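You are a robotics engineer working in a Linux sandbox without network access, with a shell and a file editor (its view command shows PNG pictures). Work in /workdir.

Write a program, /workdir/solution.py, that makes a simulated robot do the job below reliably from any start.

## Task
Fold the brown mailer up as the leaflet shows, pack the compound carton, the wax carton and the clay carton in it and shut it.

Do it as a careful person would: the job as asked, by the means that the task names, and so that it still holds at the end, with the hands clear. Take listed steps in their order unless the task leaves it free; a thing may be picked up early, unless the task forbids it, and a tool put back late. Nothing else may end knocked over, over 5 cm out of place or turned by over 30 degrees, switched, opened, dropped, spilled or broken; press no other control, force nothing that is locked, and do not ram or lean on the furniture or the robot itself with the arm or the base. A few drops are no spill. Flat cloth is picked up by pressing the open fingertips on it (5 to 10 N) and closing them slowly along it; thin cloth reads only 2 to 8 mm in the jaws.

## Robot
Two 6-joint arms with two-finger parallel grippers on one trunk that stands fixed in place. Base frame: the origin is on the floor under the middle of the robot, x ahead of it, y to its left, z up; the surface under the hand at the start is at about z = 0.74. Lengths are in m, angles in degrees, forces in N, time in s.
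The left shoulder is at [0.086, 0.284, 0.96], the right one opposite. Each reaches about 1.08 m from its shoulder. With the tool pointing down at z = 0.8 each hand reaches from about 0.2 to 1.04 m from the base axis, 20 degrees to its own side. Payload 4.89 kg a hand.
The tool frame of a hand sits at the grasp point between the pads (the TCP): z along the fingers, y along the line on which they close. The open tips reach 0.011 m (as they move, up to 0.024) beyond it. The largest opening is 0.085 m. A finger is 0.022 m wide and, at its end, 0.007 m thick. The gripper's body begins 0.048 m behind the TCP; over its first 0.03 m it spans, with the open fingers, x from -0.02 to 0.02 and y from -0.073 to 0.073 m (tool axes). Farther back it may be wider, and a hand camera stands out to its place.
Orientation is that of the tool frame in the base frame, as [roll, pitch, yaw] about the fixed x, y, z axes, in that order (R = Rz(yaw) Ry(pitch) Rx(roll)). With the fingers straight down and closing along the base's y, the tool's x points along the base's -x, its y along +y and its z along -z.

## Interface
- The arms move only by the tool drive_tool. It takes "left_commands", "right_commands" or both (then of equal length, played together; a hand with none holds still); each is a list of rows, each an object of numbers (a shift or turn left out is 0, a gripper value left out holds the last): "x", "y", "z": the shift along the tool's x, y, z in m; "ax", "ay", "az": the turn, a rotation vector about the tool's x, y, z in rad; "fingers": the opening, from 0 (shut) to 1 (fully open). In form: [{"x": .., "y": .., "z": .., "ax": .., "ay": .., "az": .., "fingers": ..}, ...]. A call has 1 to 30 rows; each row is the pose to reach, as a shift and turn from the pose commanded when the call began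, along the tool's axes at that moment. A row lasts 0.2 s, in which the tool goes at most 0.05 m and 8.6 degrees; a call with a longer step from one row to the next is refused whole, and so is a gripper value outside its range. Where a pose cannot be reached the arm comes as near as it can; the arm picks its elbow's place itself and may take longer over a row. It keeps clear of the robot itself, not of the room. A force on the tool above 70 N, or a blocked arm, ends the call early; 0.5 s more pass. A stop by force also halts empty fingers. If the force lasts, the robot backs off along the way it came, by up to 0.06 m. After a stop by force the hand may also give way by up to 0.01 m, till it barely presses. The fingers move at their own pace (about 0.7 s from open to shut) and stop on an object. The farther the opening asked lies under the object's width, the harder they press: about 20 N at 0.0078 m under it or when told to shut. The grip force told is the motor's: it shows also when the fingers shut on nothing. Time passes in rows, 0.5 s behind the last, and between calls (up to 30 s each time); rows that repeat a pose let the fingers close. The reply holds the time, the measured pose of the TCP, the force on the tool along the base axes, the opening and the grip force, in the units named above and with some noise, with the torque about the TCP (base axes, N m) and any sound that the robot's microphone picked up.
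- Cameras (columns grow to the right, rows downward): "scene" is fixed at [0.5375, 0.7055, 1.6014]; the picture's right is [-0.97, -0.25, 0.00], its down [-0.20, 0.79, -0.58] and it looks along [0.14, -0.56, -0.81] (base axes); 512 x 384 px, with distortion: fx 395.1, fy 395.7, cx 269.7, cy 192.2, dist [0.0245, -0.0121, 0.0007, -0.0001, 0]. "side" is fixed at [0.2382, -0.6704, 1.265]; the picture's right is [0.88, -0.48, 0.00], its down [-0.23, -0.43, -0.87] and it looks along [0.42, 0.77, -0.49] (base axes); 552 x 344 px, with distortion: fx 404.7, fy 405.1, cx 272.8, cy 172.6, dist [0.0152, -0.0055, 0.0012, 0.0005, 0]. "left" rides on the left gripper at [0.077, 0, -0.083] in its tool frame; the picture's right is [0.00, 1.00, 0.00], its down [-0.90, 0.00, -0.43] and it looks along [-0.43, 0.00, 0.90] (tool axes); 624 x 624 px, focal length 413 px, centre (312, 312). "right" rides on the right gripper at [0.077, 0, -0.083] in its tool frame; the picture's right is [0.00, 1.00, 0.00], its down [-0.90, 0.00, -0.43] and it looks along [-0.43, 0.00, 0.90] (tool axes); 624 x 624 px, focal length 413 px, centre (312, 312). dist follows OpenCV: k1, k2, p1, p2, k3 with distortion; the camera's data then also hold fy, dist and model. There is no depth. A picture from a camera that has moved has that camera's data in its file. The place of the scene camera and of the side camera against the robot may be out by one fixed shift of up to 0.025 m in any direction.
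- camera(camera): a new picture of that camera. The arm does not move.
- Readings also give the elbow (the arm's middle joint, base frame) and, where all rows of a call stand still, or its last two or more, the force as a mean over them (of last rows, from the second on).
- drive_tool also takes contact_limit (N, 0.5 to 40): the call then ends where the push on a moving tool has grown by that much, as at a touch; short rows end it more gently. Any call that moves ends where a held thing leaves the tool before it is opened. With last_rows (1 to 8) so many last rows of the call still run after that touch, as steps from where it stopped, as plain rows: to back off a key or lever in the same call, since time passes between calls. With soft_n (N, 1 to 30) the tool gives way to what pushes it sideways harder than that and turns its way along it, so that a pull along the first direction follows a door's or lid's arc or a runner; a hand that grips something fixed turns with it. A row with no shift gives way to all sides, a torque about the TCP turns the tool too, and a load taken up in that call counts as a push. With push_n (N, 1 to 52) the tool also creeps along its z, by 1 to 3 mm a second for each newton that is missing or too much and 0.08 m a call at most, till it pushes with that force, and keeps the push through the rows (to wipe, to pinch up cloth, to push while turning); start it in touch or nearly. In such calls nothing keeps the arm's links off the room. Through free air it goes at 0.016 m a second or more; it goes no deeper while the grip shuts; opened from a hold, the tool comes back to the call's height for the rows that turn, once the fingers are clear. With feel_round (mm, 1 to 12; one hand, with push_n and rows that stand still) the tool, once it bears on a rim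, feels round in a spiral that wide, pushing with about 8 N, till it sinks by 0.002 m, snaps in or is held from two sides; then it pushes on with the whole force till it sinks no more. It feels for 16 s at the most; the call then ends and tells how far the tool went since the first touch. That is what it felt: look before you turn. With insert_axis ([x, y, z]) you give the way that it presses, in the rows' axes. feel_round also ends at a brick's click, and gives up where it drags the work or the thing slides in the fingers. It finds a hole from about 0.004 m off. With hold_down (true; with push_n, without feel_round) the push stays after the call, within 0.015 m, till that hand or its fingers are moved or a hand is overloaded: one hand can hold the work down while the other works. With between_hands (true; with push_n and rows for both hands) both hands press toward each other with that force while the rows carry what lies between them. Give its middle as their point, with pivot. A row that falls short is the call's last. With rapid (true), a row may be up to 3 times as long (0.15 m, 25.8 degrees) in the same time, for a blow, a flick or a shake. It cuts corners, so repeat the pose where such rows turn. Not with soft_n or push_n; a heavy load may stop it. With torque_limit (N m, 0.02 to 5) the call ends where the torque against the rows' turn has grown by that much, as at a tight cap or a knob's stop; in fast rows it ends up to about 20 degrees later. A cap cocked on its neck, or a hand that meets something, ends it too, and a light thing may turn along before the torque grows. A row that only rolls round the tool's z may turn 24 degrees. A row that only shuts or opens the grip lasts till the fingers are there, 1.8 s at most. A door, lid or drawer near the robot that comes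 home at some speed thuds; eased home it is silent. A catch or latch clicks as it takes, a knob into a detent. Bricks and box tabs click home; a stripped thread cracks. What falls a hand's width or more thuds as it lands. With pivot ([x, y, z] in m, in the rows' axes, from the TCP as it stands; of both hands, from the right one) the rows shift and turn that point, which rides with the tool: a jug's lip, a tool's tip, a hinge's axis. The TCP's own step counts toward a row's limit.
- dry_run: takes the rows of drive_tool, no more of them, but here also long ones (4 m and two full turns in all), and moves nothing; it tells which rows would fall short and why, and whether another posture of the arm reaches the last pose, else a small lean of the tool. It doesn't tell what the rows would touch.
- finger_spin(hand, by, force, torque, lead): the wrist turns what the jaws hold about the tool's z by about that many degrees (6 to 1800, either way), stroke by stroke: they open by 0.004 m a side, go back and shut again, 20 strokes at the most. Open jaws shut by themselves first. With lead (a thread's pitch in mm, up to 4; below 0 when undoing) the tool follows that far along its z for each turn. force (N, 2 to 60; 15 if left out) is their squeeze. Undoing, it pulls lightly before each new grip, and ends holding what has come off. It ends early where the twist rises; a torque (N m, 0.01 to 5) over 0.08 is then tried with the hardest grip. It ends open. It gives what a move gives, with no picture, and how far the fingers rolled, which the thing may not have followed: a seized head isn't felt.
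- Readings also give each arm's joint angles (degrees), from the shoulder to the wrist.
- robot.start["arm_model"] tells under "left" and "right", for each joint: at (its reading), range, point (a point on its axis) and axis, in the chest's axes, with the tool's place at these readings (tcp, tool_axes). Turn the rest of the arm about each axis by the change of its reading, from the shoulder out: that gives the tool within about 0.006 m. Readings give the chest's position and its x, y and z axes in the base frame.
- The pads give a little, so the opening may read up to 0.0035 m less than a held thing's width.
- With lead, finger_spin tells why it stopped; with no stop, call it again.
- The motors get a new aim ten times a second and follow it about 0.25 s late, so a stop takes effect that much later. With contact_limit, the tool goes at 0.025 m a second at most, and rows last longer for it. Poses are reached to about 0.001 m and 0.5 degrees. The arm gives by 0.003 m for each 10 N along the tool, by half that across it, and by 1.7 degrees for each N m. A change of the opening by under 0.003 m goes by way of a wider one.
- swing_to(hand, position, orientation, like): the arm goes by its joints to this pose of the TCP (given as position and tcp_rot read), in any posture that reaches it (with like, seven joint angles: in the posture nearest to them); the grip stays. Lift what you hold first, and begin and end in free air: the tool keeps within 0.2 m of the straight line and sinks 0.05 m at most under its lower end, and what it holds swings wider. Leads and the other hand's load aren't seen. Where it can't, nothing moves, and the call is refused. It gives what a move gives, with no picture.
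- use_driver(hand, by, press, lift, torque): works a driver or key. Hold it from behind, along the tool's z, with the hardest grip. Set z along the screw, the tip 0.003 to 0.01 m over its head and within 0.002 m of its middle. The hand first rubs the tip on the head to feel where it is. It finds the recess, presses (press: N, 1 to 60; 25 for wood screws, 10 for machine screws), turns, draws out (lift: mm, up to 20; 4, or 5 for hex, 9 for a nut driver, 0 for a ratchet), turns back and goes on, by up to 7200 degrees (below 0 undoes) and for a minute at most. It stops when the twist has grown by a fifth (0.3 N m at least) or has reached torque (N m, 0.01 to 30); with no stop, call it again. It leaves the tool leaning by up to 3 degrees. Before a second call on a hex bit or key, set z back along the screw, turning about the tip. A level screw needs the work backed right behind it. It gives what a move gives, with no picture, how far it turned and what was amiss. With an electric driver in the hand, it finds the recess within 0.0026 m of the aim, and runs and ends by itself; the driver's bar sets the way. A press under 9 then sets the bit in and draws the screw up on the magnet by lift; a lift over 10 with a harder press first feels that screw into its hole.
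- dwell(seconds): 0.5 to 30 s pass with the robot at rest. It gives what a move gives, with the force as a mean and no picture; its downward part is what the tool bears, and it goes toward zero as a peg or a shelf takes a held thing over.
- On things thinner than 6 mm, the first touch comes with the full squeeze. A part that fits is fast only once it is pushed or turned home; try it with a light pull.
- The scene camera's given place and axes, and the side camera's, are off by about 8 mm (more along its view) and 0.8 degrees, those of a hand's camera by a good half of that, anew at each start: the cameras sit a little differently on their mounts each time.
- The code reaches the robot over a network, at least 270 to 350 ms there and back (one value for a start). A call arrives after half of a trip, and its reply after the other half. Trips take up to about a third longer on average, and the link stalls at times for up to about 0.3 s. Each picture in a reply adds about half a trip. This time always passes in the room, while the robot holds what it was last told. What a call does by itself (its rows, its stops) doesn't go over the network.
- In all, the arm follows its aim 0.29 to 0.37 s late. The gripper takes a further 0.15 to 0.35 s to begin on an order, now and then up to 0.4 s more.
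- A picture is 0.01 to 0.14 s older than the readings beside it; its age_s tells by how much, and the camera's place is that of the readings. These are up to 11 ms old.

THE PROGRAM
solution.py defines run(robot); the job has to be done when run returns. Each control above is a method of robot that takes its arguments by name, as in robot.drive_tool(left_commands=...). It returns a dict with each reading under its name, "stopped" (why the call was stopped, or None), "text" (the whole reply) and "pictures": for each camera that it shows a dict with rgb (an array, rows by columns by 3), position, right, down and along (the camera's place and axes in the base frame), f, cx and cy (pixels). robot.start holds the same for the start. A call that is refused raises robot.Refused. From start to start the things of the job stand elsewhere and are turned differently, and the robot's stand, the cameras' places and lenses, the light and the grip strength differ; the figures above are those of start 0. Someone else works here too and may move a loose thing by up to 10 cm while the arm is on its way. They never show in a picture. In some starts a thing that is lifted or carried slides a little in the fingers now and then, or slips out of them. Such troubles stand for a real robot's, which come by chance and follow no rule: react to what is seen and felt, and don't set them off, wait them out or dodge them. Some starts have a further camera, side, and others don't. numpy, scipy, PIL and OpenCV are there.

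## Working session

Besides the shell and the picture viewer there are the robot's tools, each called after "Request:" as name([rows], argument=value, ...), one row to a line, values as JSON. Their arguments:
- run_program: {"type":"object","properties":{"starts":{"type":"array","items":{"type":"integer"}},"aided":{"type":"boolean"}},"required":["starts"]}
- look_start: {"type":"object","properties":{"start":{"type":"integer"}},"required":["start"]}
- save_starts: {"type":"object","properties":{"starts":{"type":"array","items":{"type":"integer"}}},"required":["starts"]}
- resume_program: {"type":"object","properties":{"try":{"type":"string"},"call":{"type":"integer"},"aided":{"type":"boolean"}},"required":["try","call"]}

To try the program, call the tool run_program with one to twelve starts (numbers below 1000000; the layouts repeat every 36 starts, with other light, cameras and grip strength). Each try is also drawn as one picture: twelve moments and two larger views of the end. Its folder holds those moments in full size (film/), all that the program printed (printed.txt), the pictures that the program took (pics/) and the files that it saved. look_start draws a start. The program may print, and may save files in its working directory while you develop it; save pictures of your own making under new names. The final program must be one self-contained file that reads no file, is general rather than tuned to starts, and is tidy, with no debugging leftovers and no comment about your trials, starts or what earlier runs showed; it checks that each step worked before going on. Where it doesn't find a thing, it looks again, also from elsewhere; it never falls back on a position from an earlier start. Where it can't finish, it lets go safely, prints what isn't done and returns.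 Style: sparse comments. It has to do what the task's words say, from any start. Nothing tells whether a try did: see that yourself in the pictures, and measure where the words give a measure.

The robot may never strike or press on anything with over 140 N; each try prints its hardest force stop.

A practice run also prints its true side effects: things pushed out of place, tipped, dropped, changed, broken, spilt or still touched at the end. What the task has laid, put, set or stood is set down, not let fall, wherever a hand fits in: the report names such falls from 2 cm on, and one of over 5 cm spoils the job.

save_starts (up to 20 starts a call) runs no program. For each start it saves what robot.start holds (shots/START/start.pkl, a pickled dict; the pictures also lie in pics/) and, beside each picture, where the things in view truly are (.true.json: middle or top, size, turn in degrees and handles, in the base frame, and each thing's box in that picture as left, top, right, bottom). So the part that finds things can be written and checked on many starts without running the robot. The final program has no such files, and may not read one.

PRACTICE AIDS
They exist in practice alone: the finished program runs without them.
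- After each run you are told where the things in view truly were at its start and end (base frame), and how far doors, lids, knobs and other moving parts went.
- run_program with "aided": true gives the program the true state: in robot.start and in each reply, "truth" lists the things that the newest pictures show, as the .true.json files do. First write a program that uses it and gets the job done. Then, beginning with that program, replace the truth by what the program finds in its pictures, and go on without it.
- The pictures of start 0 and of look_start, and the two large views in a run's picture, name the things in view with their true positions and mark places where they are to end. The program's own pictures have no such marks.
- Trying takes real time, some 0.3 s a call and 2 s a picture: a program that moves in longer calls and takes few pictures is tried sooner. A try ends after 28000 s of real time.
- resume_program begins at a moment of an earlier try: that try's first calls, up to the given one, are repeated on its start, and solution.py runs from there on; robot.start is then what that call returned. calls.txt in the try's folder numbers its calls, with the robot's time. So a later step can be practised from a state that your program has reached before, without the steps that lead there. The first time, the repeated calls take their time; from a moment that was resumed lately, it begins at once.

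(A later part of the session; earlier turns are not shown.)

```bash
cd /workdir; cat dev/sim.py; cat dev/t.py
```

```text
"""Rough home-made stand-in for the cell, for rehearsing motions."""
import sys, pickle, json, time, os
import numpy as np, cv2, mujoco
from scipy.spatial.transform import Rotation as Rot
HANDS = ('left', 'right')
T = 1.5
def mir(p): return [(-x, y) for x, y in p][::-1]
def rect(x0, x1, y0, y1): return [(x0, y0), (x1, y0), (x1, y1), (x0, y1)]
EAR = [(105, 72.5), (166, 72.5), (168.5, 75), (168.5, 127), (144, 140), (105, 142)]
WING = [(97, 146), (108, 148), (120, 154), (135, 168), (150, 186), (162, 204), (162, 249), (97, 271)]
P = {'base': (None, None, None, rect(-108, 108, -69, 69), 0),
     'front wall': ('base', (0, -69), (-1, 0), rect(-105, 105, -144, -69), 210),
     'back wall': ('base', (0, 69), (1, 0), rect(-105, 105, 69, 144), 210),
     'lid': ('back wall', (0, 144), (1, 0), rect(-97, 97, 144, 278.5), 194),
     'tuck flap': ('lid', (0, 278.5), (1, 0), [(-92, 278.5), (92, 278.5), (92, 326), (86, 340), (72, 346.5), (-72, 346.5), (-86, 340), (-92, 326)], 184)}
for s, n in ((1, 'right'), (-1, 'left')):
    f = (lambda p: p) if s > 0 else mir
    P[n + ' back ear'] = ('back wall', (105 * s, 107), (0, -s), f(EAR), 70)
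    P[n + ' front ear'] = ('front wall', (105 * s, -107), (0, -s), f([(x, -y) for x, y in EAR][::-1]), 70)
    P[n + ' lid wing'] = ('lid', (97 * s, 209), (0, -s), f(WING), 125)
    P[n + ' outer wall'] = ('base', (108.2 * s, 0), (0, -s), f(rect(108.2, 183.2, -70.5, 70.5)), 138)
    P[n + ' wall top'] = (n + ' outer wall', (183.2 * s, 0), (0, -s), f(rect(183.2, 190.1, -66, 66)), 132)
    P[n + ' inner wall'] = (n + ' wall top', (190.1 * s, 0), (0, -s), f([(190.1, -66), (263.3, -63.5), (263.3, 63.5), (190.1, 66)]), 132)
MU_PAD, MU_CARD = float(os.environ.get('MU_PAD', 0.8)), float(os.environ.get('MU_CARD', 0.45))
TOPLIM = float(os.environ.get('TOPLIM', 100))
def card_xml(c, yaw):
    assets, ex = '', ''
    def body(n):
        nonlocal assets, ex
        par, piv, ax, poly, w = P[n]
        v = ' '.join(f'{x/1000} {y/1000} {z/1000}' for x, y in poly for z in (-T, T))
        assets += f'<mesh name="{n}" vertex="{v}"/>'
        if par is None:
            s = f'<body name="base" pos="{c[0]} {c[1]} 0.7415" euler="0 0 {yaw}"><freejoint/>'
        else:
            hi = TOPLIM if 'wall top' in n or 'inner' in n else 176
            s = f'<body name="{n}"><joint name="{n}" pos="{piv[0]/1000} {piv[1]/1000} 0" axis="{ax[0]} {ax[1]} 0" damping="{w*1.5e-5}" armature="2e-5" range="-150 {hi}"/>'
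        if len(poly) == 4 and 'inner' not in n:
            a = np.array(poly) / 1000; m = a.mean(0); h = (a.max(0) - a.min(0)) / 2
            s += f'<geom class="card" name="{n}" type="box" pos="{m[0]} {m[1]} 0" size="{h[0]} {h[1]} {T/1000}"/>'
        else: s += f'<geom class="card" name="{n}" type="mesh" mesh="{n}"/>'
        return s + ''.join(body(k) for k in P if P[k][0] == n) + '</body>'
    b = body('base')
    for n in ('left', 'right'):
        ex += f'<exclude body1="{n} outer wall" body2="{n} inner wall"/>' * 0
    return assets, b, ex
def hand_xml(h):
    s = f'<body name="{h}" gravcomp="1"><freejoint name="{h}"/><inertial pos="0 0 0" mass="1" diaginertia=".01 .01 .01"/>'
    s += '<geom class="hand" type="cylinder" pos="0 0 -.125" size=".038 .04"/><geom class="hand" type="box" pos="0 0 -.07" size=".02 .033 .022"/>'
    s += '<geom class="hand" type="cylinder" pos="0 0 -.22" size=".04 .06"/>'
    s += '<geom class="hand" type="box" pos=".084 0 -.097" euler="0 -25 0" size=".015 .015 .015"/><geom class="hand" type="box" pos=".055 0 -.11" size=".02 .006 .005"/><geom class="hand" type="box" pos="-.05 0 -.088" size=".015 .015 .022"/>'
    eq = ''
    for k, a in (('a', 0), ('b', 180)):
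        n = h + k
        s += f'''<body name="{n}0" pos="0 0 -.1392" euler="0 0 {a}" gravcomp="1">
<body name="{n}d" pos="0 .0306 .0549" gravcomp="1"><joint name="{n}d" class="f"/><geom class="hand" type="box" pos="0 .0345 .02" euler="-7 0 0" size=".012 .006 .029"/><geom class="hand" type="box" pos="0 .016 -.002" size=".01 .018 .006"/></body>
<body name="{n}s" pos="0 .0132 .0609" gravcomp="1"><joint name="{n}s" class="f" range="-1 48"/><geom class="hand" type="box" pos="0 .0185 .022" euler="-40 0 0" size=".0175 .005 .032"/>
<body name="{n}f" pos="0 .037 .044" gravcomp="1"><joint name="{n}f" class="f"/><geom class="hand" type="box" pos="0 .009 -.002" euler="-20 0 0" size=".0125 .014 .006"/>
<geom class="hand" type="box" pos="0 .003 .022" size=".011 .0035 .016"/><geom class="pad" name="{n}p" type="box" pos="0 -.0039 .02577" size=".011 .0037 .01875"/></body></body></body>'''
        eq += f'<joint joint1="{n}d" joint2="{n}s" solref=".004 1" solimp=".99 .999 .001"/><joint joint1="{n}f" joint2="{n}s" polycoef="0 -1 0 0 0" solref=".004 1" solimp=".99 .999 .001"/>'
    eq += f'<joint joint1="{h}as" joint2="{h}bs" solref=".004 1" solimp=".99 .999 .001"/>'
    s += '</body>'
    for k, (r, l) in enumerate(((.045, .05), (.045, .065), (.042, .196))):
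        s += f'<body name="{h}L{k}" mocap="true" pos="0 0 3"><geom class="hand" type="capsule" size="{r} {l}" rgba=".5 .6 .8 1"/></body>'
    return s, eq

class Arm:
    def __init__(s, m):
        s.at = np.radians(m['at']); s.pt = np.array(m['point']) + [0, 0, .96]; s.ax = np.array(m['axis']); s.rng = np.radians(m['range'])
        s.tcp = np.array(m['tcp']) + [0, 0, .96]; s.R = Rot.from_matrix(np.array(m['tool_axes']).T).as_matrix(); s.q = s.at.copy()
    def fk(s, q):
        R = np.eye(3); t = np.zeros(3); pts, axs = [], []
        for i in range(7):
            pts.append(R @ s.pt[i] + t); axs.append(R @ s.ax[i])
            Q = cv2.Rodrigues(s.ax[i] * (q[i] - s.at[i]))[0]
            t = t + R @ (s.pt[i] - Q @ s.pt[i]); R = R @ Q
        return R @ s.tcp + t, R @ s.R, np.array(pts), np.array(axs)
    def ik(s, p, R, it=12):
        q = s.q.copy()
        for _ in range(it):
            t, Q, pts, axs = s.fk(q)
            e = np.r_[p - t, cv2.Rodrigues(R @ Q.T)[0].ravel()]
            if np.abs(e).max() < 2e-4: break
            J = np.vstack([np.cross(axs, t - pts).T, axs.T])
            d = np.linalg.solve(J.T @ J + 1e-4 * np.eye(7), J.T @ e)
            q = np.clip(q + d * min(1, .3 / np.abs(d).max()), s.rng[:, 0], s.rng[:, 1])
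        s.q = q; s.pts = pts
        return np.linalg.norm(e[:3]) + .1 * np.linalg.norm(e[3:])

def segdist(a, b, c, d):
    u = np.linspace(0, 1, 9)[:, None]
    return np.linalg.norm((a + (b - a) * u)[:, None] - (c + (d - c) * u)[None], axis=2).min()
class Refused(Exception): pass
ENV = ([0, 11, 17, 25, 36, 51, 68, 90, 130, 180], np.array([0, .23, .29, .3, .27, .245, .22, .195, .185, .185]) / 210)
def rest_of(m): return np.maximum(0, .6 * (m - 14))
class Sim:
    Refused = Refused
    def __init__(s, start, pose=None, edge=None):
        S = pickle.load(open(f'/workdir/shots/{start}/start.pkl', 'rb'))
        TT = {t['name']: t for t in json.load(open(f'/workdir/shots/{start}/pics/000_scene.true.json'))['things']}
        m = TT['brown mailer']; c, yaw = (m['centre'], m['yaw']) if pose is None else (pose[:2], pose[2])
        assets, card, ex = card_xml(c, yaw)
        hs = [hand_xml(h) for h in HANDS]
        s.cartons = [n for n in TT if 'carton' in n]
        cart = ''.join(f'<body name="{n}" pos="{t["centre"][0]} {t["centre"][1]} {.74+t["size"][2]/2}" euler="0 0 {t["yaw"]}"><freejoint/><geom type="box" size="{t["size"][0]/2} {t["size"][1]/2} {t["size"][2]/2}" mass=".06" contype="4" conaffinity="7" friction=".45" rgba="{dict(co=".8 .1 .1",wa=".1 .5 .2",cl=".1 .2 .8")[n[:2]]} 1"/></body>' for n, t in TT.items() if 'carton' in n)
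        edge = edge or 0.42
        xml = f'''<mujoco><option timestep=".002" cone="elliptic" impratio="10" integrator="implicitfast"/>
<default><geom solref=".005 1" solimp=".95 .99 .001"/>
<default class="card"><geom density="160" contype="1" conaffinity="7" friction="{MU_CARD}" rgba=".75 .6 .4 1"/></default>
<default class="hand"><geom contype="2" conaffinity="5" friction=".5" density="500" rgba=".25 .25 .25 1"/><default class="pad"><geom friction="{MU_PAD}" priority="1" rgba=".5 .5 .5 1"/></default></default>
<default class="f"><joint axis="1 0 0" armature=".002" damping=".1"/></default></default>
<asset>{assets}</asset><worldbody><geom name="table" type="box" pos="{edge+.4} 0 .69" size=".4 1 .05" contype="4" conaffinity="7" friction=".4" rgba=".8 .82 .82 1"/>
{card}{hs[0][0]}{hs[1][0]}{cart}</worldbody><equality>{hs[0][1]}{hs[1][1]}
<joint name="rightO" joint1="right inner wall" polycoef="1.5708 0 0 0 0" active="false"/><joint name="rightT" joint1="right wall top" polycoef="1.5708 0 0 0 0" active="false"/><joint name="rightI" joint1="right outer wall" polycoef="1.5708 0 0 0 0" active="false"/>
<joint name="leftO" joint1="left inner wall" polycoef="1.5708 0 0 0 0" active="false"/><joint name="leftT" joint1="left wall top" polycoef="1.5708 0 0 0 0" active="false"/><joint name="leftI" joint1="left outer wall" polycoef="1.5708 0 0 0 0" active="false"/></equality>
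<contact>{ex}</contact><actuator>''' + ''.join(f'<position name="{h}" joint="{h}as" kp="25" kv="1" forcerange="-2.3 2.3"/>' for h in HANDS) + '</actuator></mujoco>'
        s.m = m = mujoco.MjModel.from_xml_string(xml); s.d = d = mujoco.MjData(m)
        s.names = [n for n in P if n != 'base']
        s.jid = np.array([m.joint(n).id for n in s.names]); s.qa = m.jnt_qposadr[s.jid]; s.w = np.array([P[n][4] for n in s.names], float)
        s.mx = np.full(len(s.names), 5.)
        s.arm = {h: Arm(S['arm_model'][h]) for h in HANDS}; s.S = S
        s.cmd, s.fing, s.fcur, s.hold, s.F, s.bid = {}, {}, {}, {}, {}, {}
        for h in HANDS:
            p = np.array(S[h + '_position']); R = Rot.from_euler('xyz', S[h + '_tcp_rot'], degrees=True)
            d.joint(h).qpos[:] = np.r_[p, R.as_quat(scalar_first=True)]
            s.cmd[h] = (p, R.as_matrix()); s.fing[h] = s.fcur[h] = 1.; s.hold[h] = None; s.F[h] = np.zeros(3); s.bid[h] = m.body(h).id
            a = m.joint(h).dofadr[0]; m.dof_damping[a:a + 3] = 110; m.dof_damping[a + 3:a + 6] = 1.2
        s.frames = []; s.sound = []; s.warned = {}; s.ncall = 0; s.fmax = 0; s.rng = np.random.default_rng(start); s.Tq = {}
        mujoco.mj_forward(m, d); s.tick(); s.start = s.reply(None); s.start['arm_model'] = S['arm_model']; s.start['pictures'] = S['pictures']
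    def warn(s, k, msg):
        if s.d.time - s.warned.get(k, -9) > 1.5: print(f'      !! {s.d.time:.1f}', msg)
        s.warned[k] = s.d.time
    def tick(s, arms=True):
        """0.02 s"""
        m, d = s.m, s.d
        th = np.degrees(d.qpos[s.qa]); s.mx = np.maximum(s.mx, th); r = rest_of(s.mx)
        m.jnt_stiffness[s.jid] = np.interp(s.mx, *ENV) * s.w / np.radians(s.mx - r); m.qpos_spring[s.qa] = np.radians(r)
        for i, h in enumerate(HANDS):
            s.fcur[h] += np.clip(s.fing[h] - s.fcur[h], -.03, .03)
            w = s.fcur[h] * .0854 - (.008 if s.fing[h] == 0 else 0)
            d.ctrl[i] = np.arcsin(.037 / .0575) - np.arcsin((w / 2 - .0056) / .0575)
        for k in range(5):
            for h in HANDS:
                b = s.bid[h]; p, R = s.cmd[h]
                F = 3000 * (p - d.xpos[b]); tq = 34 * cv2.Rodrigues(R @ d.xmat[b].reshape(3, 3).T)[0].ravel()
                d.xfrc_applied[b, :3] = F; d.xfrc_applied[b, 3:] = tq
            mujoco.mj_step(m, d, 2)
        Fs = {h: np.zeros(3) for h in HANDS}; f6 = np.zeros(6)
        root = m.body_rootid[m.geom_bodyid]; g = d.contact.geom
        if d.ncon:
            for h in HANDS:
                for i in np.nonzero((root[g] == s.bid[h]).any(1))[0]:
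                    mujoco.mj_contactForce(m, d, i, f6); f = d.contact.frame[i].reshape(3, 3).T @ f6[:3]
                    k = int(root[g[i, 1]] == s.bid[h]); Fs[h] += f if k else -f
                    if m.geom_bodyid[g[i, k]] == s.bid[h] and f6[0] > .3: s.warn(h + 'body', f'{h} hand body geom {g[i,k]-m.body_geomadr[s.bid[h]]} touches {m.geom(g[i,1-k]).name} {f6[0]:.1f}N')
                    elif m.geom(g[i, 1 - k]).name == 'table' and not m.geom(g[i, k]).name and f6[0] > .3: s.warn(h + 'tab', f'{h} knuckle on table')
            for i in np.nonzero((m.body_mocapid[m.geom_bodyid[g]] >= 0).any(1))[0]:
                s.warn('link', 'arm link touches ' + ' '.join(m.body(m.geom_bodyid[x]).name for x in g[i]))
        for h in HANDS:
            s.F[h] = .5 * s.F[h] + .5 * Fs[h]; s.fmax = max(s.fmax, np.linalg.norm(s.F[h]))
            if s.hold[h]:
                n, ax = s.hold[h]; s.cmd[h] = (s.cmd[h][0] + ax * np.clip((n + s.F[h] @ ax) * .001, -.02, .02) * .02, s.cmd[h][1])
        for n, sg in (('right', 1), ('left', -1)):
            if not d.eq_active[m.equality(n + 'O').id]:
                tip = s.local(n + ' inner wall', (263.3 * sg, 0))
                if abs(tip[0] * sg - 101.3) < 2.5 and tip[2] < 4.5:
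                    for k in 'OTI': d.eq_active[m.equality(n + k).id] = 1
                    s.sound.append('click')
        if arms and round(d.time / .02) % 5 == 0: s.place_arms()
    def local(s, n, xy):
        d = s.d; b = d.body(n); p = b.xpos + b.xmat.reshape(3, 3) @ np.r_[xy, 0] / 1000; B = d.body('base')
        return B.xmat.reshape(3, 3).T @ (p - B.xpos) * 1000
    def place_arms(s):
        segs = {}
        for h in HANDS:
            A = s.arm[h]; e = A.ik(*s.cmd[h]); p = A.pts
            if e > .003: s.warn(h + 'reach', f'{h} out of reach {e:.3f} q={np.degrees(A.q).round()}')
            elif abs(np.sin(A.q[5])) < .25: s.warn(h + 'sing', f'{h} near wrist singularity q={np.degrees(A.q).round()}')
            pc, Rc = s.cmd[h]; w = pc - .242 * Rc[:, 2]
            L = [(w, p[5]), (p[5], p[4]), (p[4], p[3])]
            segs[h] = [(a, b, .05) for a, b in L] + [(w, pc - .09 * Rc[:, 2], .04), (pc + Rc @ [0, .055, -.065], pc + Rc @ [0, -.055, -.065], .018), (pc + Rc @ [.085, 0, -.095], pc + Rc @ [-.05, 0, -.09], .022), (pc + .015 * Rc[:, 2], pc - .06 * Rc[:, 2], .018)]
            for k, (a, b) in enumerate(L):
                i = s.m.body(f'{h}L{k}').mocapid[0]; s.d.mocap_pos[i] = (a + b) / 2
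                q = np.zeros(4); mujoco.mju_quatZ2Vec(q, b - a); s.d.mocap_quat[i] = q
        dm, i, j = min((segdist(a, b, c, e) - r - t, i, j) for i, (a, b, r) in enumerate(segs['left']) for j, (c, e, t) in enumerate(segs['right']))
        if dm < .02: s.warn('arms', f'arms within {dm*1000:.0f} mm (parts {i},{j})')
    def pose(s, h):
        b = s.d.body(h); return b.xpos.copy(), b.xmat.reshape(3, 3).copy()
    def truth(s):
        out = []; d = s.d
        for n in ['base'] + s.cartons:
            b = d.body(n); R = b.xmat.reshape(3, 3)
            out.append(dict(name='brown mailer' if n == 'base' else n, centre=b.xpos.round(3).tolist(), yaw=float(np.round(np.degrees(np.arctan2(R[1, 0], R[0, 0])), 0)), tilt=int(np.degrees(np.arccos(min(1, R[2, 2]))))))
        return out + [dict(name='brown mailer ' + n, now=float(np.degrees(d.qpos[a]))) for n, a in zip(s.names, s.qa)]
    def reply(s, stopped, mean=None):
        r = dict(stopped=stopped, text='', time_s=round(s.d.time, 1), truth=s.truth(), pictures={})
        for h in HANDS:
            p, R = s.pose(h)
< truncated lines 199-201 >
...         if mean: r[h + '_mean force'] = s.F[h].round(2).tolist()
            r[h + '_finger_gap'] = max(0, float(2 * (.0056 + .0575 * np.sin(np.arcsin(.037 / .0575) - s.d.joint(h + 'as').qpos[0]))))
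            r[h + '_joint angles'] = np.degrees(s.arm[h].q).round(1).tolist()
        if s.sound: r['sound'] = r['text'] = ', '.join(s.sound); s.sound = []
        return r
    def idle(s, t):
        for _ in range(int(t / .02)): s.tick()
    def dwell(s, seconds):
        s.idle(min(seconds, 2)); return s.reply(None, True)
    def drive_tool(s, left_commands=None, right_commands=None, contact_limit=None, push_n=None, insert_axis=None, hold_down=False, last_rows=None):
        s.ncall += 1
        C = {h: c for h, c in zip(HANDS, (left_commands, right_commands)) if c}
        n = len(next(iter(C.values()))); assert n <= 30 and all(len(c) == n for c in C.values())
        rows = {h: np.array([[0.] * 6] + [[r.get(k, 0) for k in ('x', 'y', 'z', 'ax', 'ay', 'az')] for r in c]) for h, c in C.items()}
        for h, a in rows.items():
            q = Rot.from_rotvec(a[:, 3:]); dq = (q[:-1].inv() * q[1:]).as_rotvec(degrees=True)
            roll = np.linalg.norm(dq[:, :2], axis=1) < .01
            if np.linalg.norm(np.diff(a[:, :3], axis=0), axis=1).max() > .05 or (np.linalg.norm(dq, axis=1) > np.where(roll, 24, 8.6)).any(): raise Refused('row too long')
            if np.abs(a).max() > 1e-5: s.hold[h] = None
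        base = {h: s.cmd[h] for h in C}; F0 = {h: s.F[h].copy() for h in HANDS}; off = {h: np.zeros(3) for h in C}; stopped = None
        for k in range(n):
            dur = .2
            if contact_limit: dur = max(dur, max(np.linalg.norm(a[k + 1, :3] - a[k, :3]) for a in rows.values()) / .025)
            for h in C:
                f = C[h][k].get('fingers')
                if f is not None:
                    if f != s.fing[h] and np.abs(rows[h][k + 1] - rows[h][k]).max() < 1e-6: dur = max(dur, .3 + .7 * abs(f - s.fcur[h]))
                    s.fing[h] = f
            N = int(round(dur / .02))
            for j in range(1, N + 1):
                for h, a in rows.items():
                    p0, R0 = base[h]; v = a[k] + (a[k + 1] - a[k]) * j / N
                    Ra, Rb = cv2.Rodrigues(a[k, 3:])[0], cv2.Rodrigues(a[k + 1, 3:])[0]
                    R = R0 @ Ra @ cv2.Rodrigues(cv2.Rodrigues(Ra.T @ Rb)[0] * j / N)[0]
                    if push_n:
                        ax = R0 @ np.array(insert_axis, float) / np.linalg.norm(insert_axis) if insert_axis is not None else R[:, 2]
                        e = push_n + s.F[h] @ ax
                        off[h] += ax * .02 * (max(.016, e * .001) if np.linalg.norm(s.F[h]) < .1 else np.clip(e * .002, -.03, .03))
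                        if hold_down: hd = (push_n, ax)
                    s.cmd[h] = (p0 + R0 @ v[:3] + off[h], R)
                s.tick()
                for h in C:
                    if contact_limit and np.linalg.norm(s.F[h] - F0[h]) > contact_limit: stopped = 'the force on the tool changed by as much as was asked'
                    if np.linalg.norm(s.F[h]) > 70: stopped = 'force over 70 N'
                if stopped: break
            if stopped: break
        if stopped:
            for h in HANDS:
                if not s.hold[h]: s.cmd[h] = s.pose(h)
        if hold_down:
            for h in C: s.hold[h] = hd
        s.idle(.3)
        return s.reply(stopped, not stopped and n > 1 and all(np.abs(a[-1] - a[-2]).max() < 1e-9 for a in rows.values()))
    def camera(s, camera):
        return dict(pictures={camera: None}, truth=s.truth(), stopped=None)
    def snap(s, tag='', eye=(-.35, -.45, .38), f=620, at=(0, 0, .06)):
        s.frames.append(s.render(tag, eye, f, at))
    def render(s, tag, eye, f, at, W=480, H=380):
        m, d = s.m, s.d; c = d.body('base').xpos + at; e = c + eye
        z = -np.array(eye) / np.linalg.norm(eye); x = np.cross(z, [0, 0, 1]); x /= np.linalg.norm(x); y = np.cross(z, x); Rc = np.array([x, y, z])
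        im = np.full((H, W, 3), 205, np.uint8); zb = np.zeros((H, W)); from scipy.spatial import ConvexHull
        if not hasattr(s, 'hulls'):
            s.hulls = {}
            for i in range(1, m.ngeom):
                t, z3 = m.geom_type[i], m.geom_size[i]; an = np.arange(10) * np.pi / 5
                if t == 7: k = m.geom_dataid[i]; v = m.mesh_vert[m.mesh_vertadr[k]:][:m.mesh_vertnum[k]]
                elif t == 6: v = np.array([[a, b, c_] for a in (-1, 1) for b in (-1, 1) for c_ in (-1, 1)]) * z3
                else: v = np.array([[z3[0] * np.cos(a), z3[0] * np.sin(a), u * (z3[1] + (t == 3) * .03)] for a in an for u in (-1, 1)])
                hl = ConvexHull(v); s.hulls[i] = (v, hl.simplices, hl.equations[:, :3])
        ids = np.zeros((H, W), int)
        for i, (v, tri, nr) in s.hulls.items():
            if m.body_mocapid[m.geom_bodyid[i]] >= 0 and m.geom_size[i][1] > .1: continue
            R = d.geom_xmat[i].reshape(3, 3); q = (v @ R.T + d.geom_xpos[i] - e) @ Rc.T
            if q[:, 2].min() < .05: continue
            uv = q[:, :2] / q[:, 2:] * f + (W / 2, H / 2); nw = nr @ R.T; nc = nw @ Rc.T
            for t, n, n2 in zip(tri, nc, nw):
                k = n @ q[t[0]]
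                if k >= -1e-9: continue
                x0, y0 = np.clip(np.floor(uv[t].min(0)).astype(int), 0, (W, H)); x1, y1 = np.clip(np.ceil(uv[t].max(0)).astype(int) + 1, 0, (W, H))
                if x1 <= x0 or y1 <= y0: continue
                mk = np.zeros((y1 - y0, x1 - x0), np.uint8); cv2.fillConvexPoly(mk, ((uv[t] - (x0, y0)) * 16).astype(np.int32), 1, 8, 4)
                iz = (n[0] * (np.arange(x0, x1)[None] - W / 2) / f + n[1] * (np.arange(y0, y1)[:, None] - H / 2) / f + n[2]) / k
                iz = np.minimum(iz, 1 / q[t, 2].min()); ok = (mk > 0) & (iz > zb[y0:y1, x0:x1])
                zb[y0:y1, x0:x1][ok] = iz[ok]; ids[y0:y1, x0:x1][ok] = i
                im[y0:y1, x0:x1][ok] = m.geom_rgba[i][2::-1] * 255 * (.72 + .28 * n2 @ [-.45, -.2, .87])
        im[1:][ids[1:] != ids[:-1]] //= 2; im[:, 1:][ids[:, 1:] != ids[:, :-1]] //= 2
        cv2.putText(im, f'{s.d.time:.1f} {tag}', (4, 16), 0, .55, (0, 0, 200), 2)
        return im
    def save(s, fn):
        pickle.dump(({k: getattr(s, k) for k in ('mx', 'cmd', 'fing', 'fcur', 'hold', 'F')}, s.d.qpos.copy(), s.d.eq_active.copy(), s.d.time, {h: s.arm[h].q for h in HANDS}), open(fn, 'wb'))
    def load(s, fn):
        a, s.d.qpos[:], s.d.eq_active[:], s.d.time, q = pickle.load(open(fn, 'rb')); s.__dict__.update(a)
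        for h in HANDS: s.arm[h].q = q[h]
        s.tick(False) if mujoco.mj_forward(s.m, s.d) is None else 0
        s.place_arms(); s.start = dict(s.start, **s.reply(None))
    def film(s, fn='/workdir/dev/m.png', cols=4):
        fr = s.frames[-16:]
        if not fr: return
        cols = min(cols, len(fr)); fr = fr + [fr[0] * 0] * (-len(fr) % cols)
        cv2.imwrite(fn, np.vstack([np.hstack(fr[k:k + cols]) for k in range(0, len(fr), cols)]))
if __name__ == '__main__':
    ns = {}; exec(compile(open(sys.argv[1]).read(), sys.argv[1], 'exec'), ns)
    s = Sim(int(sys.argv[2]), eval(os.environ.get('POSE', 'None')), eval(os.environ.get('EDGE', 'None'))); t = time.time()
    if os.environ.get('LOAD'): s.load('/workdir/dev/' + os.environ['LOAD'] + '.state')
    try: ns['run'](s)
    finally: s.film(); print(f'robot {s.d.time:.0f}s, real {time.time()-t:.0f}s, calls {s.ncall}, fmax {s.fmax:.0f}')
    if os.environ.get('SAVE'): s.save('/workdir/dev/' + os.environ['SAVE'] + '.state')
import numpy as np, cv2
from scipy.spatial.transform import Rotation as Rot
np.set_printoptions(precision=4, suppress=True, linewidth=200)
HANDS = ('left', 'right')
TIP = 0.0232

def unit(v):
    v = np.asarray(v, float); return v / np.linalg.norm(v)

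def frame(z, y):
    z = unit(z); y = unit(np.asarray(y, float) - np.dot(y, z) * z)
    return np.column_stack([np.cross(y, z), y, z])

def rot(axis, deg):
    return Rot.from_rotvec(unit(axis) * np.radians(deg)).as_matrix()

DOWN = frame([0, 0, -1], [0, 1, 0])

class Rig:
    def __init__(self, robot):
        self.robot = robot
        self.last = robot.start
        self.cmd = {}
        for h in HANDS:
            self.sync(h)
    def measured(self, h):
        return np.array(self.last[h + '_position']), Rot.from_euler('xyz', self.last[h + '_tcp_rot'], degrees=True).as_matrix()
    def tip(self, h):
        p, R = self.measured(h); return p + TIP * R[:, 2]
    def sync(self, h):
        self.cmd[h] = self.measured(h)
    def play(self, paths, **kw):
        """paths: hand -> list of (p, R, fingers)"""
        n = max(len(v) for v in paths.values())
        paths = {h: v + [v[-1]] * (n - len(v)) for h, v in paths.items()}
        for k in range(0, n, 30):
            args = {}
            for h, v in paths.items():
                pc, Rc = self.cmd[h]
                rows = []
                for q, Q, f in v[k:k + 30]:
                    d = Rc.T @ (q - pc); a = Rot.from_matrix(Rc.T @ Q).as_rotvec()
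                    r = dict(zip(('x', 'y', 'z', 'ax', 'ay', 'az'), map(float, [*d, *a])))
                    if f is not None: r['fingers'] = float(f)
                    rows.append(r)
                args[h + '_commands'] = rows
            self.last = self.robot.drive_tool(**args, **kw)
            for h, v in paths.items():
                self.cmd[h] = v[k:k + 30][-1][:2]
            if self.last['stopped'] or 'push_n' in kw:
                if self.last['stopped'] and 'as much as was asked' not in self.last['stopped']: print('   STOP', self.last['stopped'])
                for h in (HANDS if self.last['stopped'] else paths): self.sync(h)
                break
        return self.last
    def path(self, h, pts, fingers=None, step=0.045, turn=8.0):
        """pts: list of (tip, R)"""
        p0, R0 = self.cmd[h]; t0 = p0 + TIP * R0[:, 2]
        out = []
        for t, R in pts:
            R = R0 if R is None else R
            t = np.array(t, float)
            rv = Rot.from_matrix(R0.T @ R).as_rotvec()
            n = max(1, int(np.ceil(np.linalg.norm(t - t0) / step - 1e-6)), int(np.ceil(np.degrees(np.linalg.norm(rv)) / turn - 1e-6)))
            for k in range(1, n + 1):
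                Q = R0 @ Rot.from_rotvec(rv * k / n).as_matrix()
                out.append((t0 + (t - t0) * k / n - TIP * Q[:, 2], Q, fingers))
            t0, R0 = t, R
        return out
    def go(self, h, t, R=None, fingers=None, step=0.045, turn=8.0, wait=0, **kw):
        v = self.path(h, [(t, R)], fingers, step, turn)
        return self.play({h: v + v[-1:] * wait}, **kw)
    def via(self, h, pts, fingers=None, step=0.045, turn=8.0, wait=0, **kw):
        v = self.path(h, pts, fingers, step, turn)
        return self.play({h: v + v[-1:] * wait}, **kw)
    def both(self, L, Rr, fingers=None, step=0.045, turn=8.0, wait=0, **kw):
        a = self.path('left', L, fingers, step, turn); b = self.path('right', Rr, fingers, step, turn)
        return self.play({'left': a + a[-1:] * wait, 'right': b + b[-1:] * wait}, **kw)
    def look(self, c):
        r = self.robot.camera(camera=c); self.truth = r.get('truth'); return r['pictures'][c]

SHORT = {'front wall': 'F', 'back wall': 'B', 'lid': 'Lid', 'tuck flap': 'Tk', 'left front ear': 'lfe', 'right front ear': 'rfe', 'left back ear': 'lbe', 'right back ear': 'rbe',
         'left outer wall': 'lO', 'right outer wall': 'rO', 'left wall top': 'lT', 'right wall top': 'rT', 'left inner wall': 'lI', 'right inner wall': 'rI', 'left lid wing': 'lW', 'right lid wing': 'rW'}
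def things(r):
    t = r.get('truth') or []
    if isinstance(t, dict): t = t['things']
    return {x['name']: x for x in t}
def angles(r):
    T = things(r)
    s = ' '.join(f"{v}{T['brown mailer ' + k]['now']:.0f}" for k, v in SHORT.items() if 'brown mailer ' + k in T and abs(T['brown mailer ' + k]['now']) > 0.5)
    m = T.get('brown mailer')
    if m: s += f" | {m['centre']} {m['yaw']} t{m['tilt']}"
    return s
class Box:
    def __init__(self, c, yaw):
        self.c = np.array([c[0], c[1], 0.74]); self.R = rot([0, 0, 1], yaw); self.yaw = yaw
    def __call__(self, x, y, z):
        return self.c + self.R @ np.array([x, y, z]) / 1000
    def inv(self, p):
        return self.R.T @ (np.asarray(p) - self.c) * 1000
def true_box(r):
    m = things(r)['brown mailer']; return Box(m['centre'], m['yaw'])
def log(g, B, tag='', snap=False, **kw):
    if snap and type(g.robot).__name__ == 'Sim': g.robot.snap(tag, **kw)
    r = g.last
    s = f"{r['time_s']:6.1f} {tag:10s}"
    for h in HANDS:
        s += f" {h[0]}{np.round(B.inv(g.tip(h)), 1).tolist()} f{np.round(B.R.T @ r.get(h + '_mean force', r[h + '_wrist_force']), 1).tolist()}"
    print(s, '|', angles(r), ('SOUND ' + str({k: v for k, v in r.items() if 'sound' in k or 'heard' in k})) if any('sound' in k or 'heard' in k for k in r) else '')

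def run(robot):
    g = Rig(robot)
    B = true_box(robot.start)
    F = lambda: things(g.last)['brown mailer front wall']['now']
    g.both([(B(-20, 50, 30), DOWN)], [(B(50, -175, 30), DOWN)], fingers=0)
    g.go('left', B(-20, 50, 4), wait=1)
    g.go('left', g.tip('left'), wait=7, push_n=45, hold_down=True); log(g, B, 'hold')
    def lean(t, side=0):
        return B.R @ rot([0,1,0], side) @ rot([1,0,0], t) @ frame([0,0,-1],[-1,0,0])
    def at(r, a, t, X=40, z0=1.5, side=0):
        R = lean(t, side)
        a = np.radians(a)
        return B(X, -69 - r*np.cos(a), z0 + r*np.sin(a)) + 0.011*R[:,0], R
    for N in (11, 16):
        B = true_box(g.last)
        g.via('right', [(B(40, -165, 20), lean(0)), (B(40, -158, 3), lean(0))], wait=1)
        g.go('right', B(40, -158, -10), step=0.0015, contact_limit=3)
        zt = B.inv(g.tip('right'))[2]
        g.go('right', B(40, -156, zt + 0.2), wait=6, push_n=N, insert_axis=[-1, 0, 0]); log(g, B, 'pre',1)
        for a0, a1 in [(0, 6), (6, 12), (12, 18), (18, 26), (26, 36), (36, 50)]:
            t0 = g.tip('right')
            pts = [(t0 + at(75, a, 0)[0] - at(75, a0, 0)[0], lean(0)) for a in np.linspace(a0, a1, 3)[1:]]
            am = np.radians((a0+a1)/2)
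            g.via('right', pts, step=0.02, wait=3, push_n=N, insert_axis=[-np.cos(am), 0, np.sin(am)]); log(g, B, f'a{a1}')
            if F() < 3: break
        g.go('right', B(40, -175, 60), lean(0), wait=1); log(g, B, 'off')
        if F() > 8: break
    else:
        return
    g.via('right', [(B(40, -175, 15), lean(25)), at(78, 5, 25, side=15)], step=0.02)
    g.via('right', [at(60, 20, 25, side=15)], step=0.005)
    for top in [70, 90, 110, 130, 145]:
        g.via('right', [at(60, a, 25 if a<90 else 25 + (a-90)*0.2, side=15) for a in list(range(max(20, top - 48), top, 8)) + [top]], step=0.02, wait=4); log(g, B, f'top{top}',1)
        g.via('right', [at(60, a, 25 if a<90 else 25 + (a-90)*0.2, side=15) for a in range(top, max(20, top - 57), -8)], step=0.02, wait=2); log(g, B, f'back')
    g.go('right', B(60, -200, 80), lean(0)); log(g, B, 'off')
    g.last = robot.dwell(seconds=10); log(g, B, 'dwell')
    g.look('side')
```

```bash
cd /workdir; ls runs runs/003* runs/003*/pics runs/008*; ls start0/pics; cat dev/mont.py dev/geo.py dev/maps.py
```

```text
runs:
003_start0
004_start6
005_start6
006_start24
006_start31
006_start32
006_start6
007_start6
008_start6

runs/003_start0:
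calls.txt
film
film.png
pics
printed.txt
solution.py

runs/003_start0/pics:
000_left.json
000_left.png
000_right.json
000_right.png
000_scene.json
000_scene.png
000_side.json
000_side.png
002_left.json
002_left.png
006_right.json
006_right.png
008_right.json
008_right.png
010_right.json
010_right.png
013_right.json
013_right.png
015_right.json
015_right.png
018_right.json
018_right.png
019_scene.json
019_scene.png
020_side.json
020_side.png

runs/008_start6:
calls.txt
film
film.png
pics
printed.txt
solution.py
000_left.json
000_left.png
000_right.json
000_right.png
000_scene.json
000_scene.png
000_side.json
000_side.png
import sys,glob,cv2,numpy as np,os
# usage: mont.py run cols size pattern...
run=sys.argv[1]
if run=='last': run=sorted(glob.glob('/workdir/runs/*'))[-1]
else: run=glob.glob(f'/workdir/runs/{run}*')[0]
cols=int(sys.argv[2]);sz=int(sys.argv[3])
fs=[]
for p in sys.argv[4:]:
    if p.startswith('film'): fs+=sorted(glob.glob(f'{run}/film/{p[5:]}*.png'))
    else: fs+=[f for f in sorted(glob.glob(f'{run}/pics/*{p}*.png')) if p.startswith('000') or not os.path.basename(f).startswith('000')]
ims=[]
for f in fs:
    im=cv2.imread(f);s=sz/im.shape[1];im=cv2.resize(im,None,fx=s,fy=s,interpolation=cv2.INTER_CUBIC if s>1 else cv2.INTER_AREA)
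    cv2.putText(im,os.path.basename(f)[:-4],(4,16),0,0.55,(0,255,255),2);ims.append(im)
rows=[]
for k in range(0,len(ims),cols):
    r=ims[k:k+cols];H=max(i.shape[0] for i in r);o=np.zeros((H,sz*cols,3),np.uint8)
    for j,i in enumerate(r): o[:i.shape[0],j*sz:j*sz+i.shape[1]]=i[:,:sz]
    rows.append(o)
cv2.imwrite('/workdir/dev/m.png',np.vstack(rows));print(run,len(fs))
import json,numpy as np,collections,cv2
acc=collections.defaultdict(list)
for i in range(36):
    T={t['name']:t for t in json.load(open(f'shots/{i}/pics/000_scene.true.json'))['things']}
    m=T['brown mailer'];c=np.array(m['centre']);a=np.radians(m['yaw'])
    R=np.array([[np.cos(a),-np.sin(a),0],[np.sin(a),np.cos(a),0],[0,0,1]])
    for n,t in T.items():
        if 'pivot' in t:
            acc[n].append(np.r_[R.T@(np.array(t['pivot'])-c),R.T@(np.array(t['centre'])-c),R.T@(np.array(t.get('handles',[c])[0])-c),R.T@np.array(t['axis'])/1000])
np.set_printoptions(precision=1,suppress=True,linewidth=200)
for n in sorted(acc): print(f'{n[13:]:18s}',len(acc[n]),np.mean(acc[n],0)*1000)
# ortho
def ortho(f,c,a,res=0.0004,z=0.743):
    J=json.load(open(f+'.json'));im=cv2.imread(f+'.png')
    X,Y=np.meshgrid(np.arange(-0.3,0.3,res),np.arange(0.38,-0.18,-res))
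    P=np.stack([c[0]+X*np.cos(a)-Y*np.sin(a),c[1]+X*np.sin(a)+Y*np.cos(a),X*0+z],-1)-J['position']
    d=P@J['along'];u=J['cx']+J['f']*(P@J['right'])/d;v=J['cy']+J['f']*(P@J['down'])/d
    return cv2.remap(im,(u-.5).astype('f4'),(v-.5).astype('f4'),cv2.INTER_CUBIC)
o=ortho('runs/003_start0/pics/015_right',[0.684,0.206],np.radians(179))
for k in range(-300,301,50):
    x=int((k+300)/0.4);cv2.line(o,(x,0),(x,15),(0,0,255));cv2.putText(o,str(k),(x,28),0,0.5,(0,0,255))
for k in range(-150,381,50):
    y=int((380-k)/0.4);cv2.line(o,(0,y),(15,y),(0,0,255));cv2.putText(o,str(k),(18,y),0,0.5,(0,0,255))
cv2.imwrite('dev/m.png',o)
import pickle,numpy as np,cv2,sys
def ortho(p,X,Y,z=0.741):
    P=np.stack([X,Y,X*0+z],-1)-p['position']
    d=P@p['along'];u=p['cx']+p['f']*(P@p['right'])/d;v=p['cy']+p['f']*(P@p['down'])/d
    im=cv2.remap(p['rgb'][...,::-1].copy(),(u-.5).astype('f4'),(v-.5).astype('f4'),cv2.INTER_LINEAR)
    im[d<0]=0
    return im
out=[]
res=0.005
Y,X=np.meshgrid(np.arange(0.85,-0.85,-res),np.arange(1.3,0.25,-res))
for i in range(36):
    s=pickle.load(open(f'shots/{i}/start.pkl','rb'))['pictures']
    a,b,c=[ortho(s[k],X,Y) for k in('left','right','scene')]
    o=c.copy()
    for q in (b,a):
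        m=q.max(-1)>50;o[m]=q[m]
    for x in (0.4,0.5,1.0,1.1): cv2.line(o,(0,int((1.3-x)/res)),(o.shape[1],int((1.3-x)/res)),(0,0,255) if x in(0.4,1.0) else (255,0,0))
    cv2.line(o,(170,0),(170,300),(0,255,0))
    cv2.putText(o,str(i),(3,15),0,0.6,(0,255,255),2);out.append(o)
cv2.imwrite('dev/m.png',np.vstack([np.hstack(out[r*6:r*6+6]) for r in range(6)]))
```

View /workdir/start0/pics/000_scene.png

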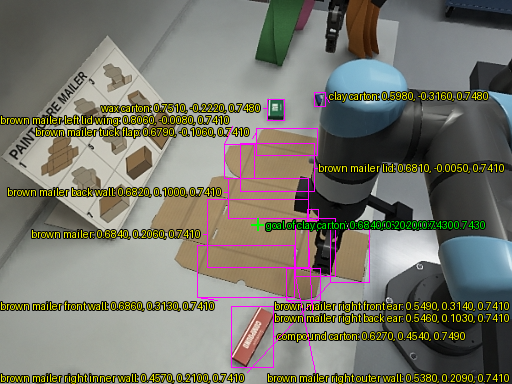

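```bash
cd /workdir; python3 dev/mont.py 003 2 800 006 008 013 015
```

```text
/workdir/runs/003_start0 4
```

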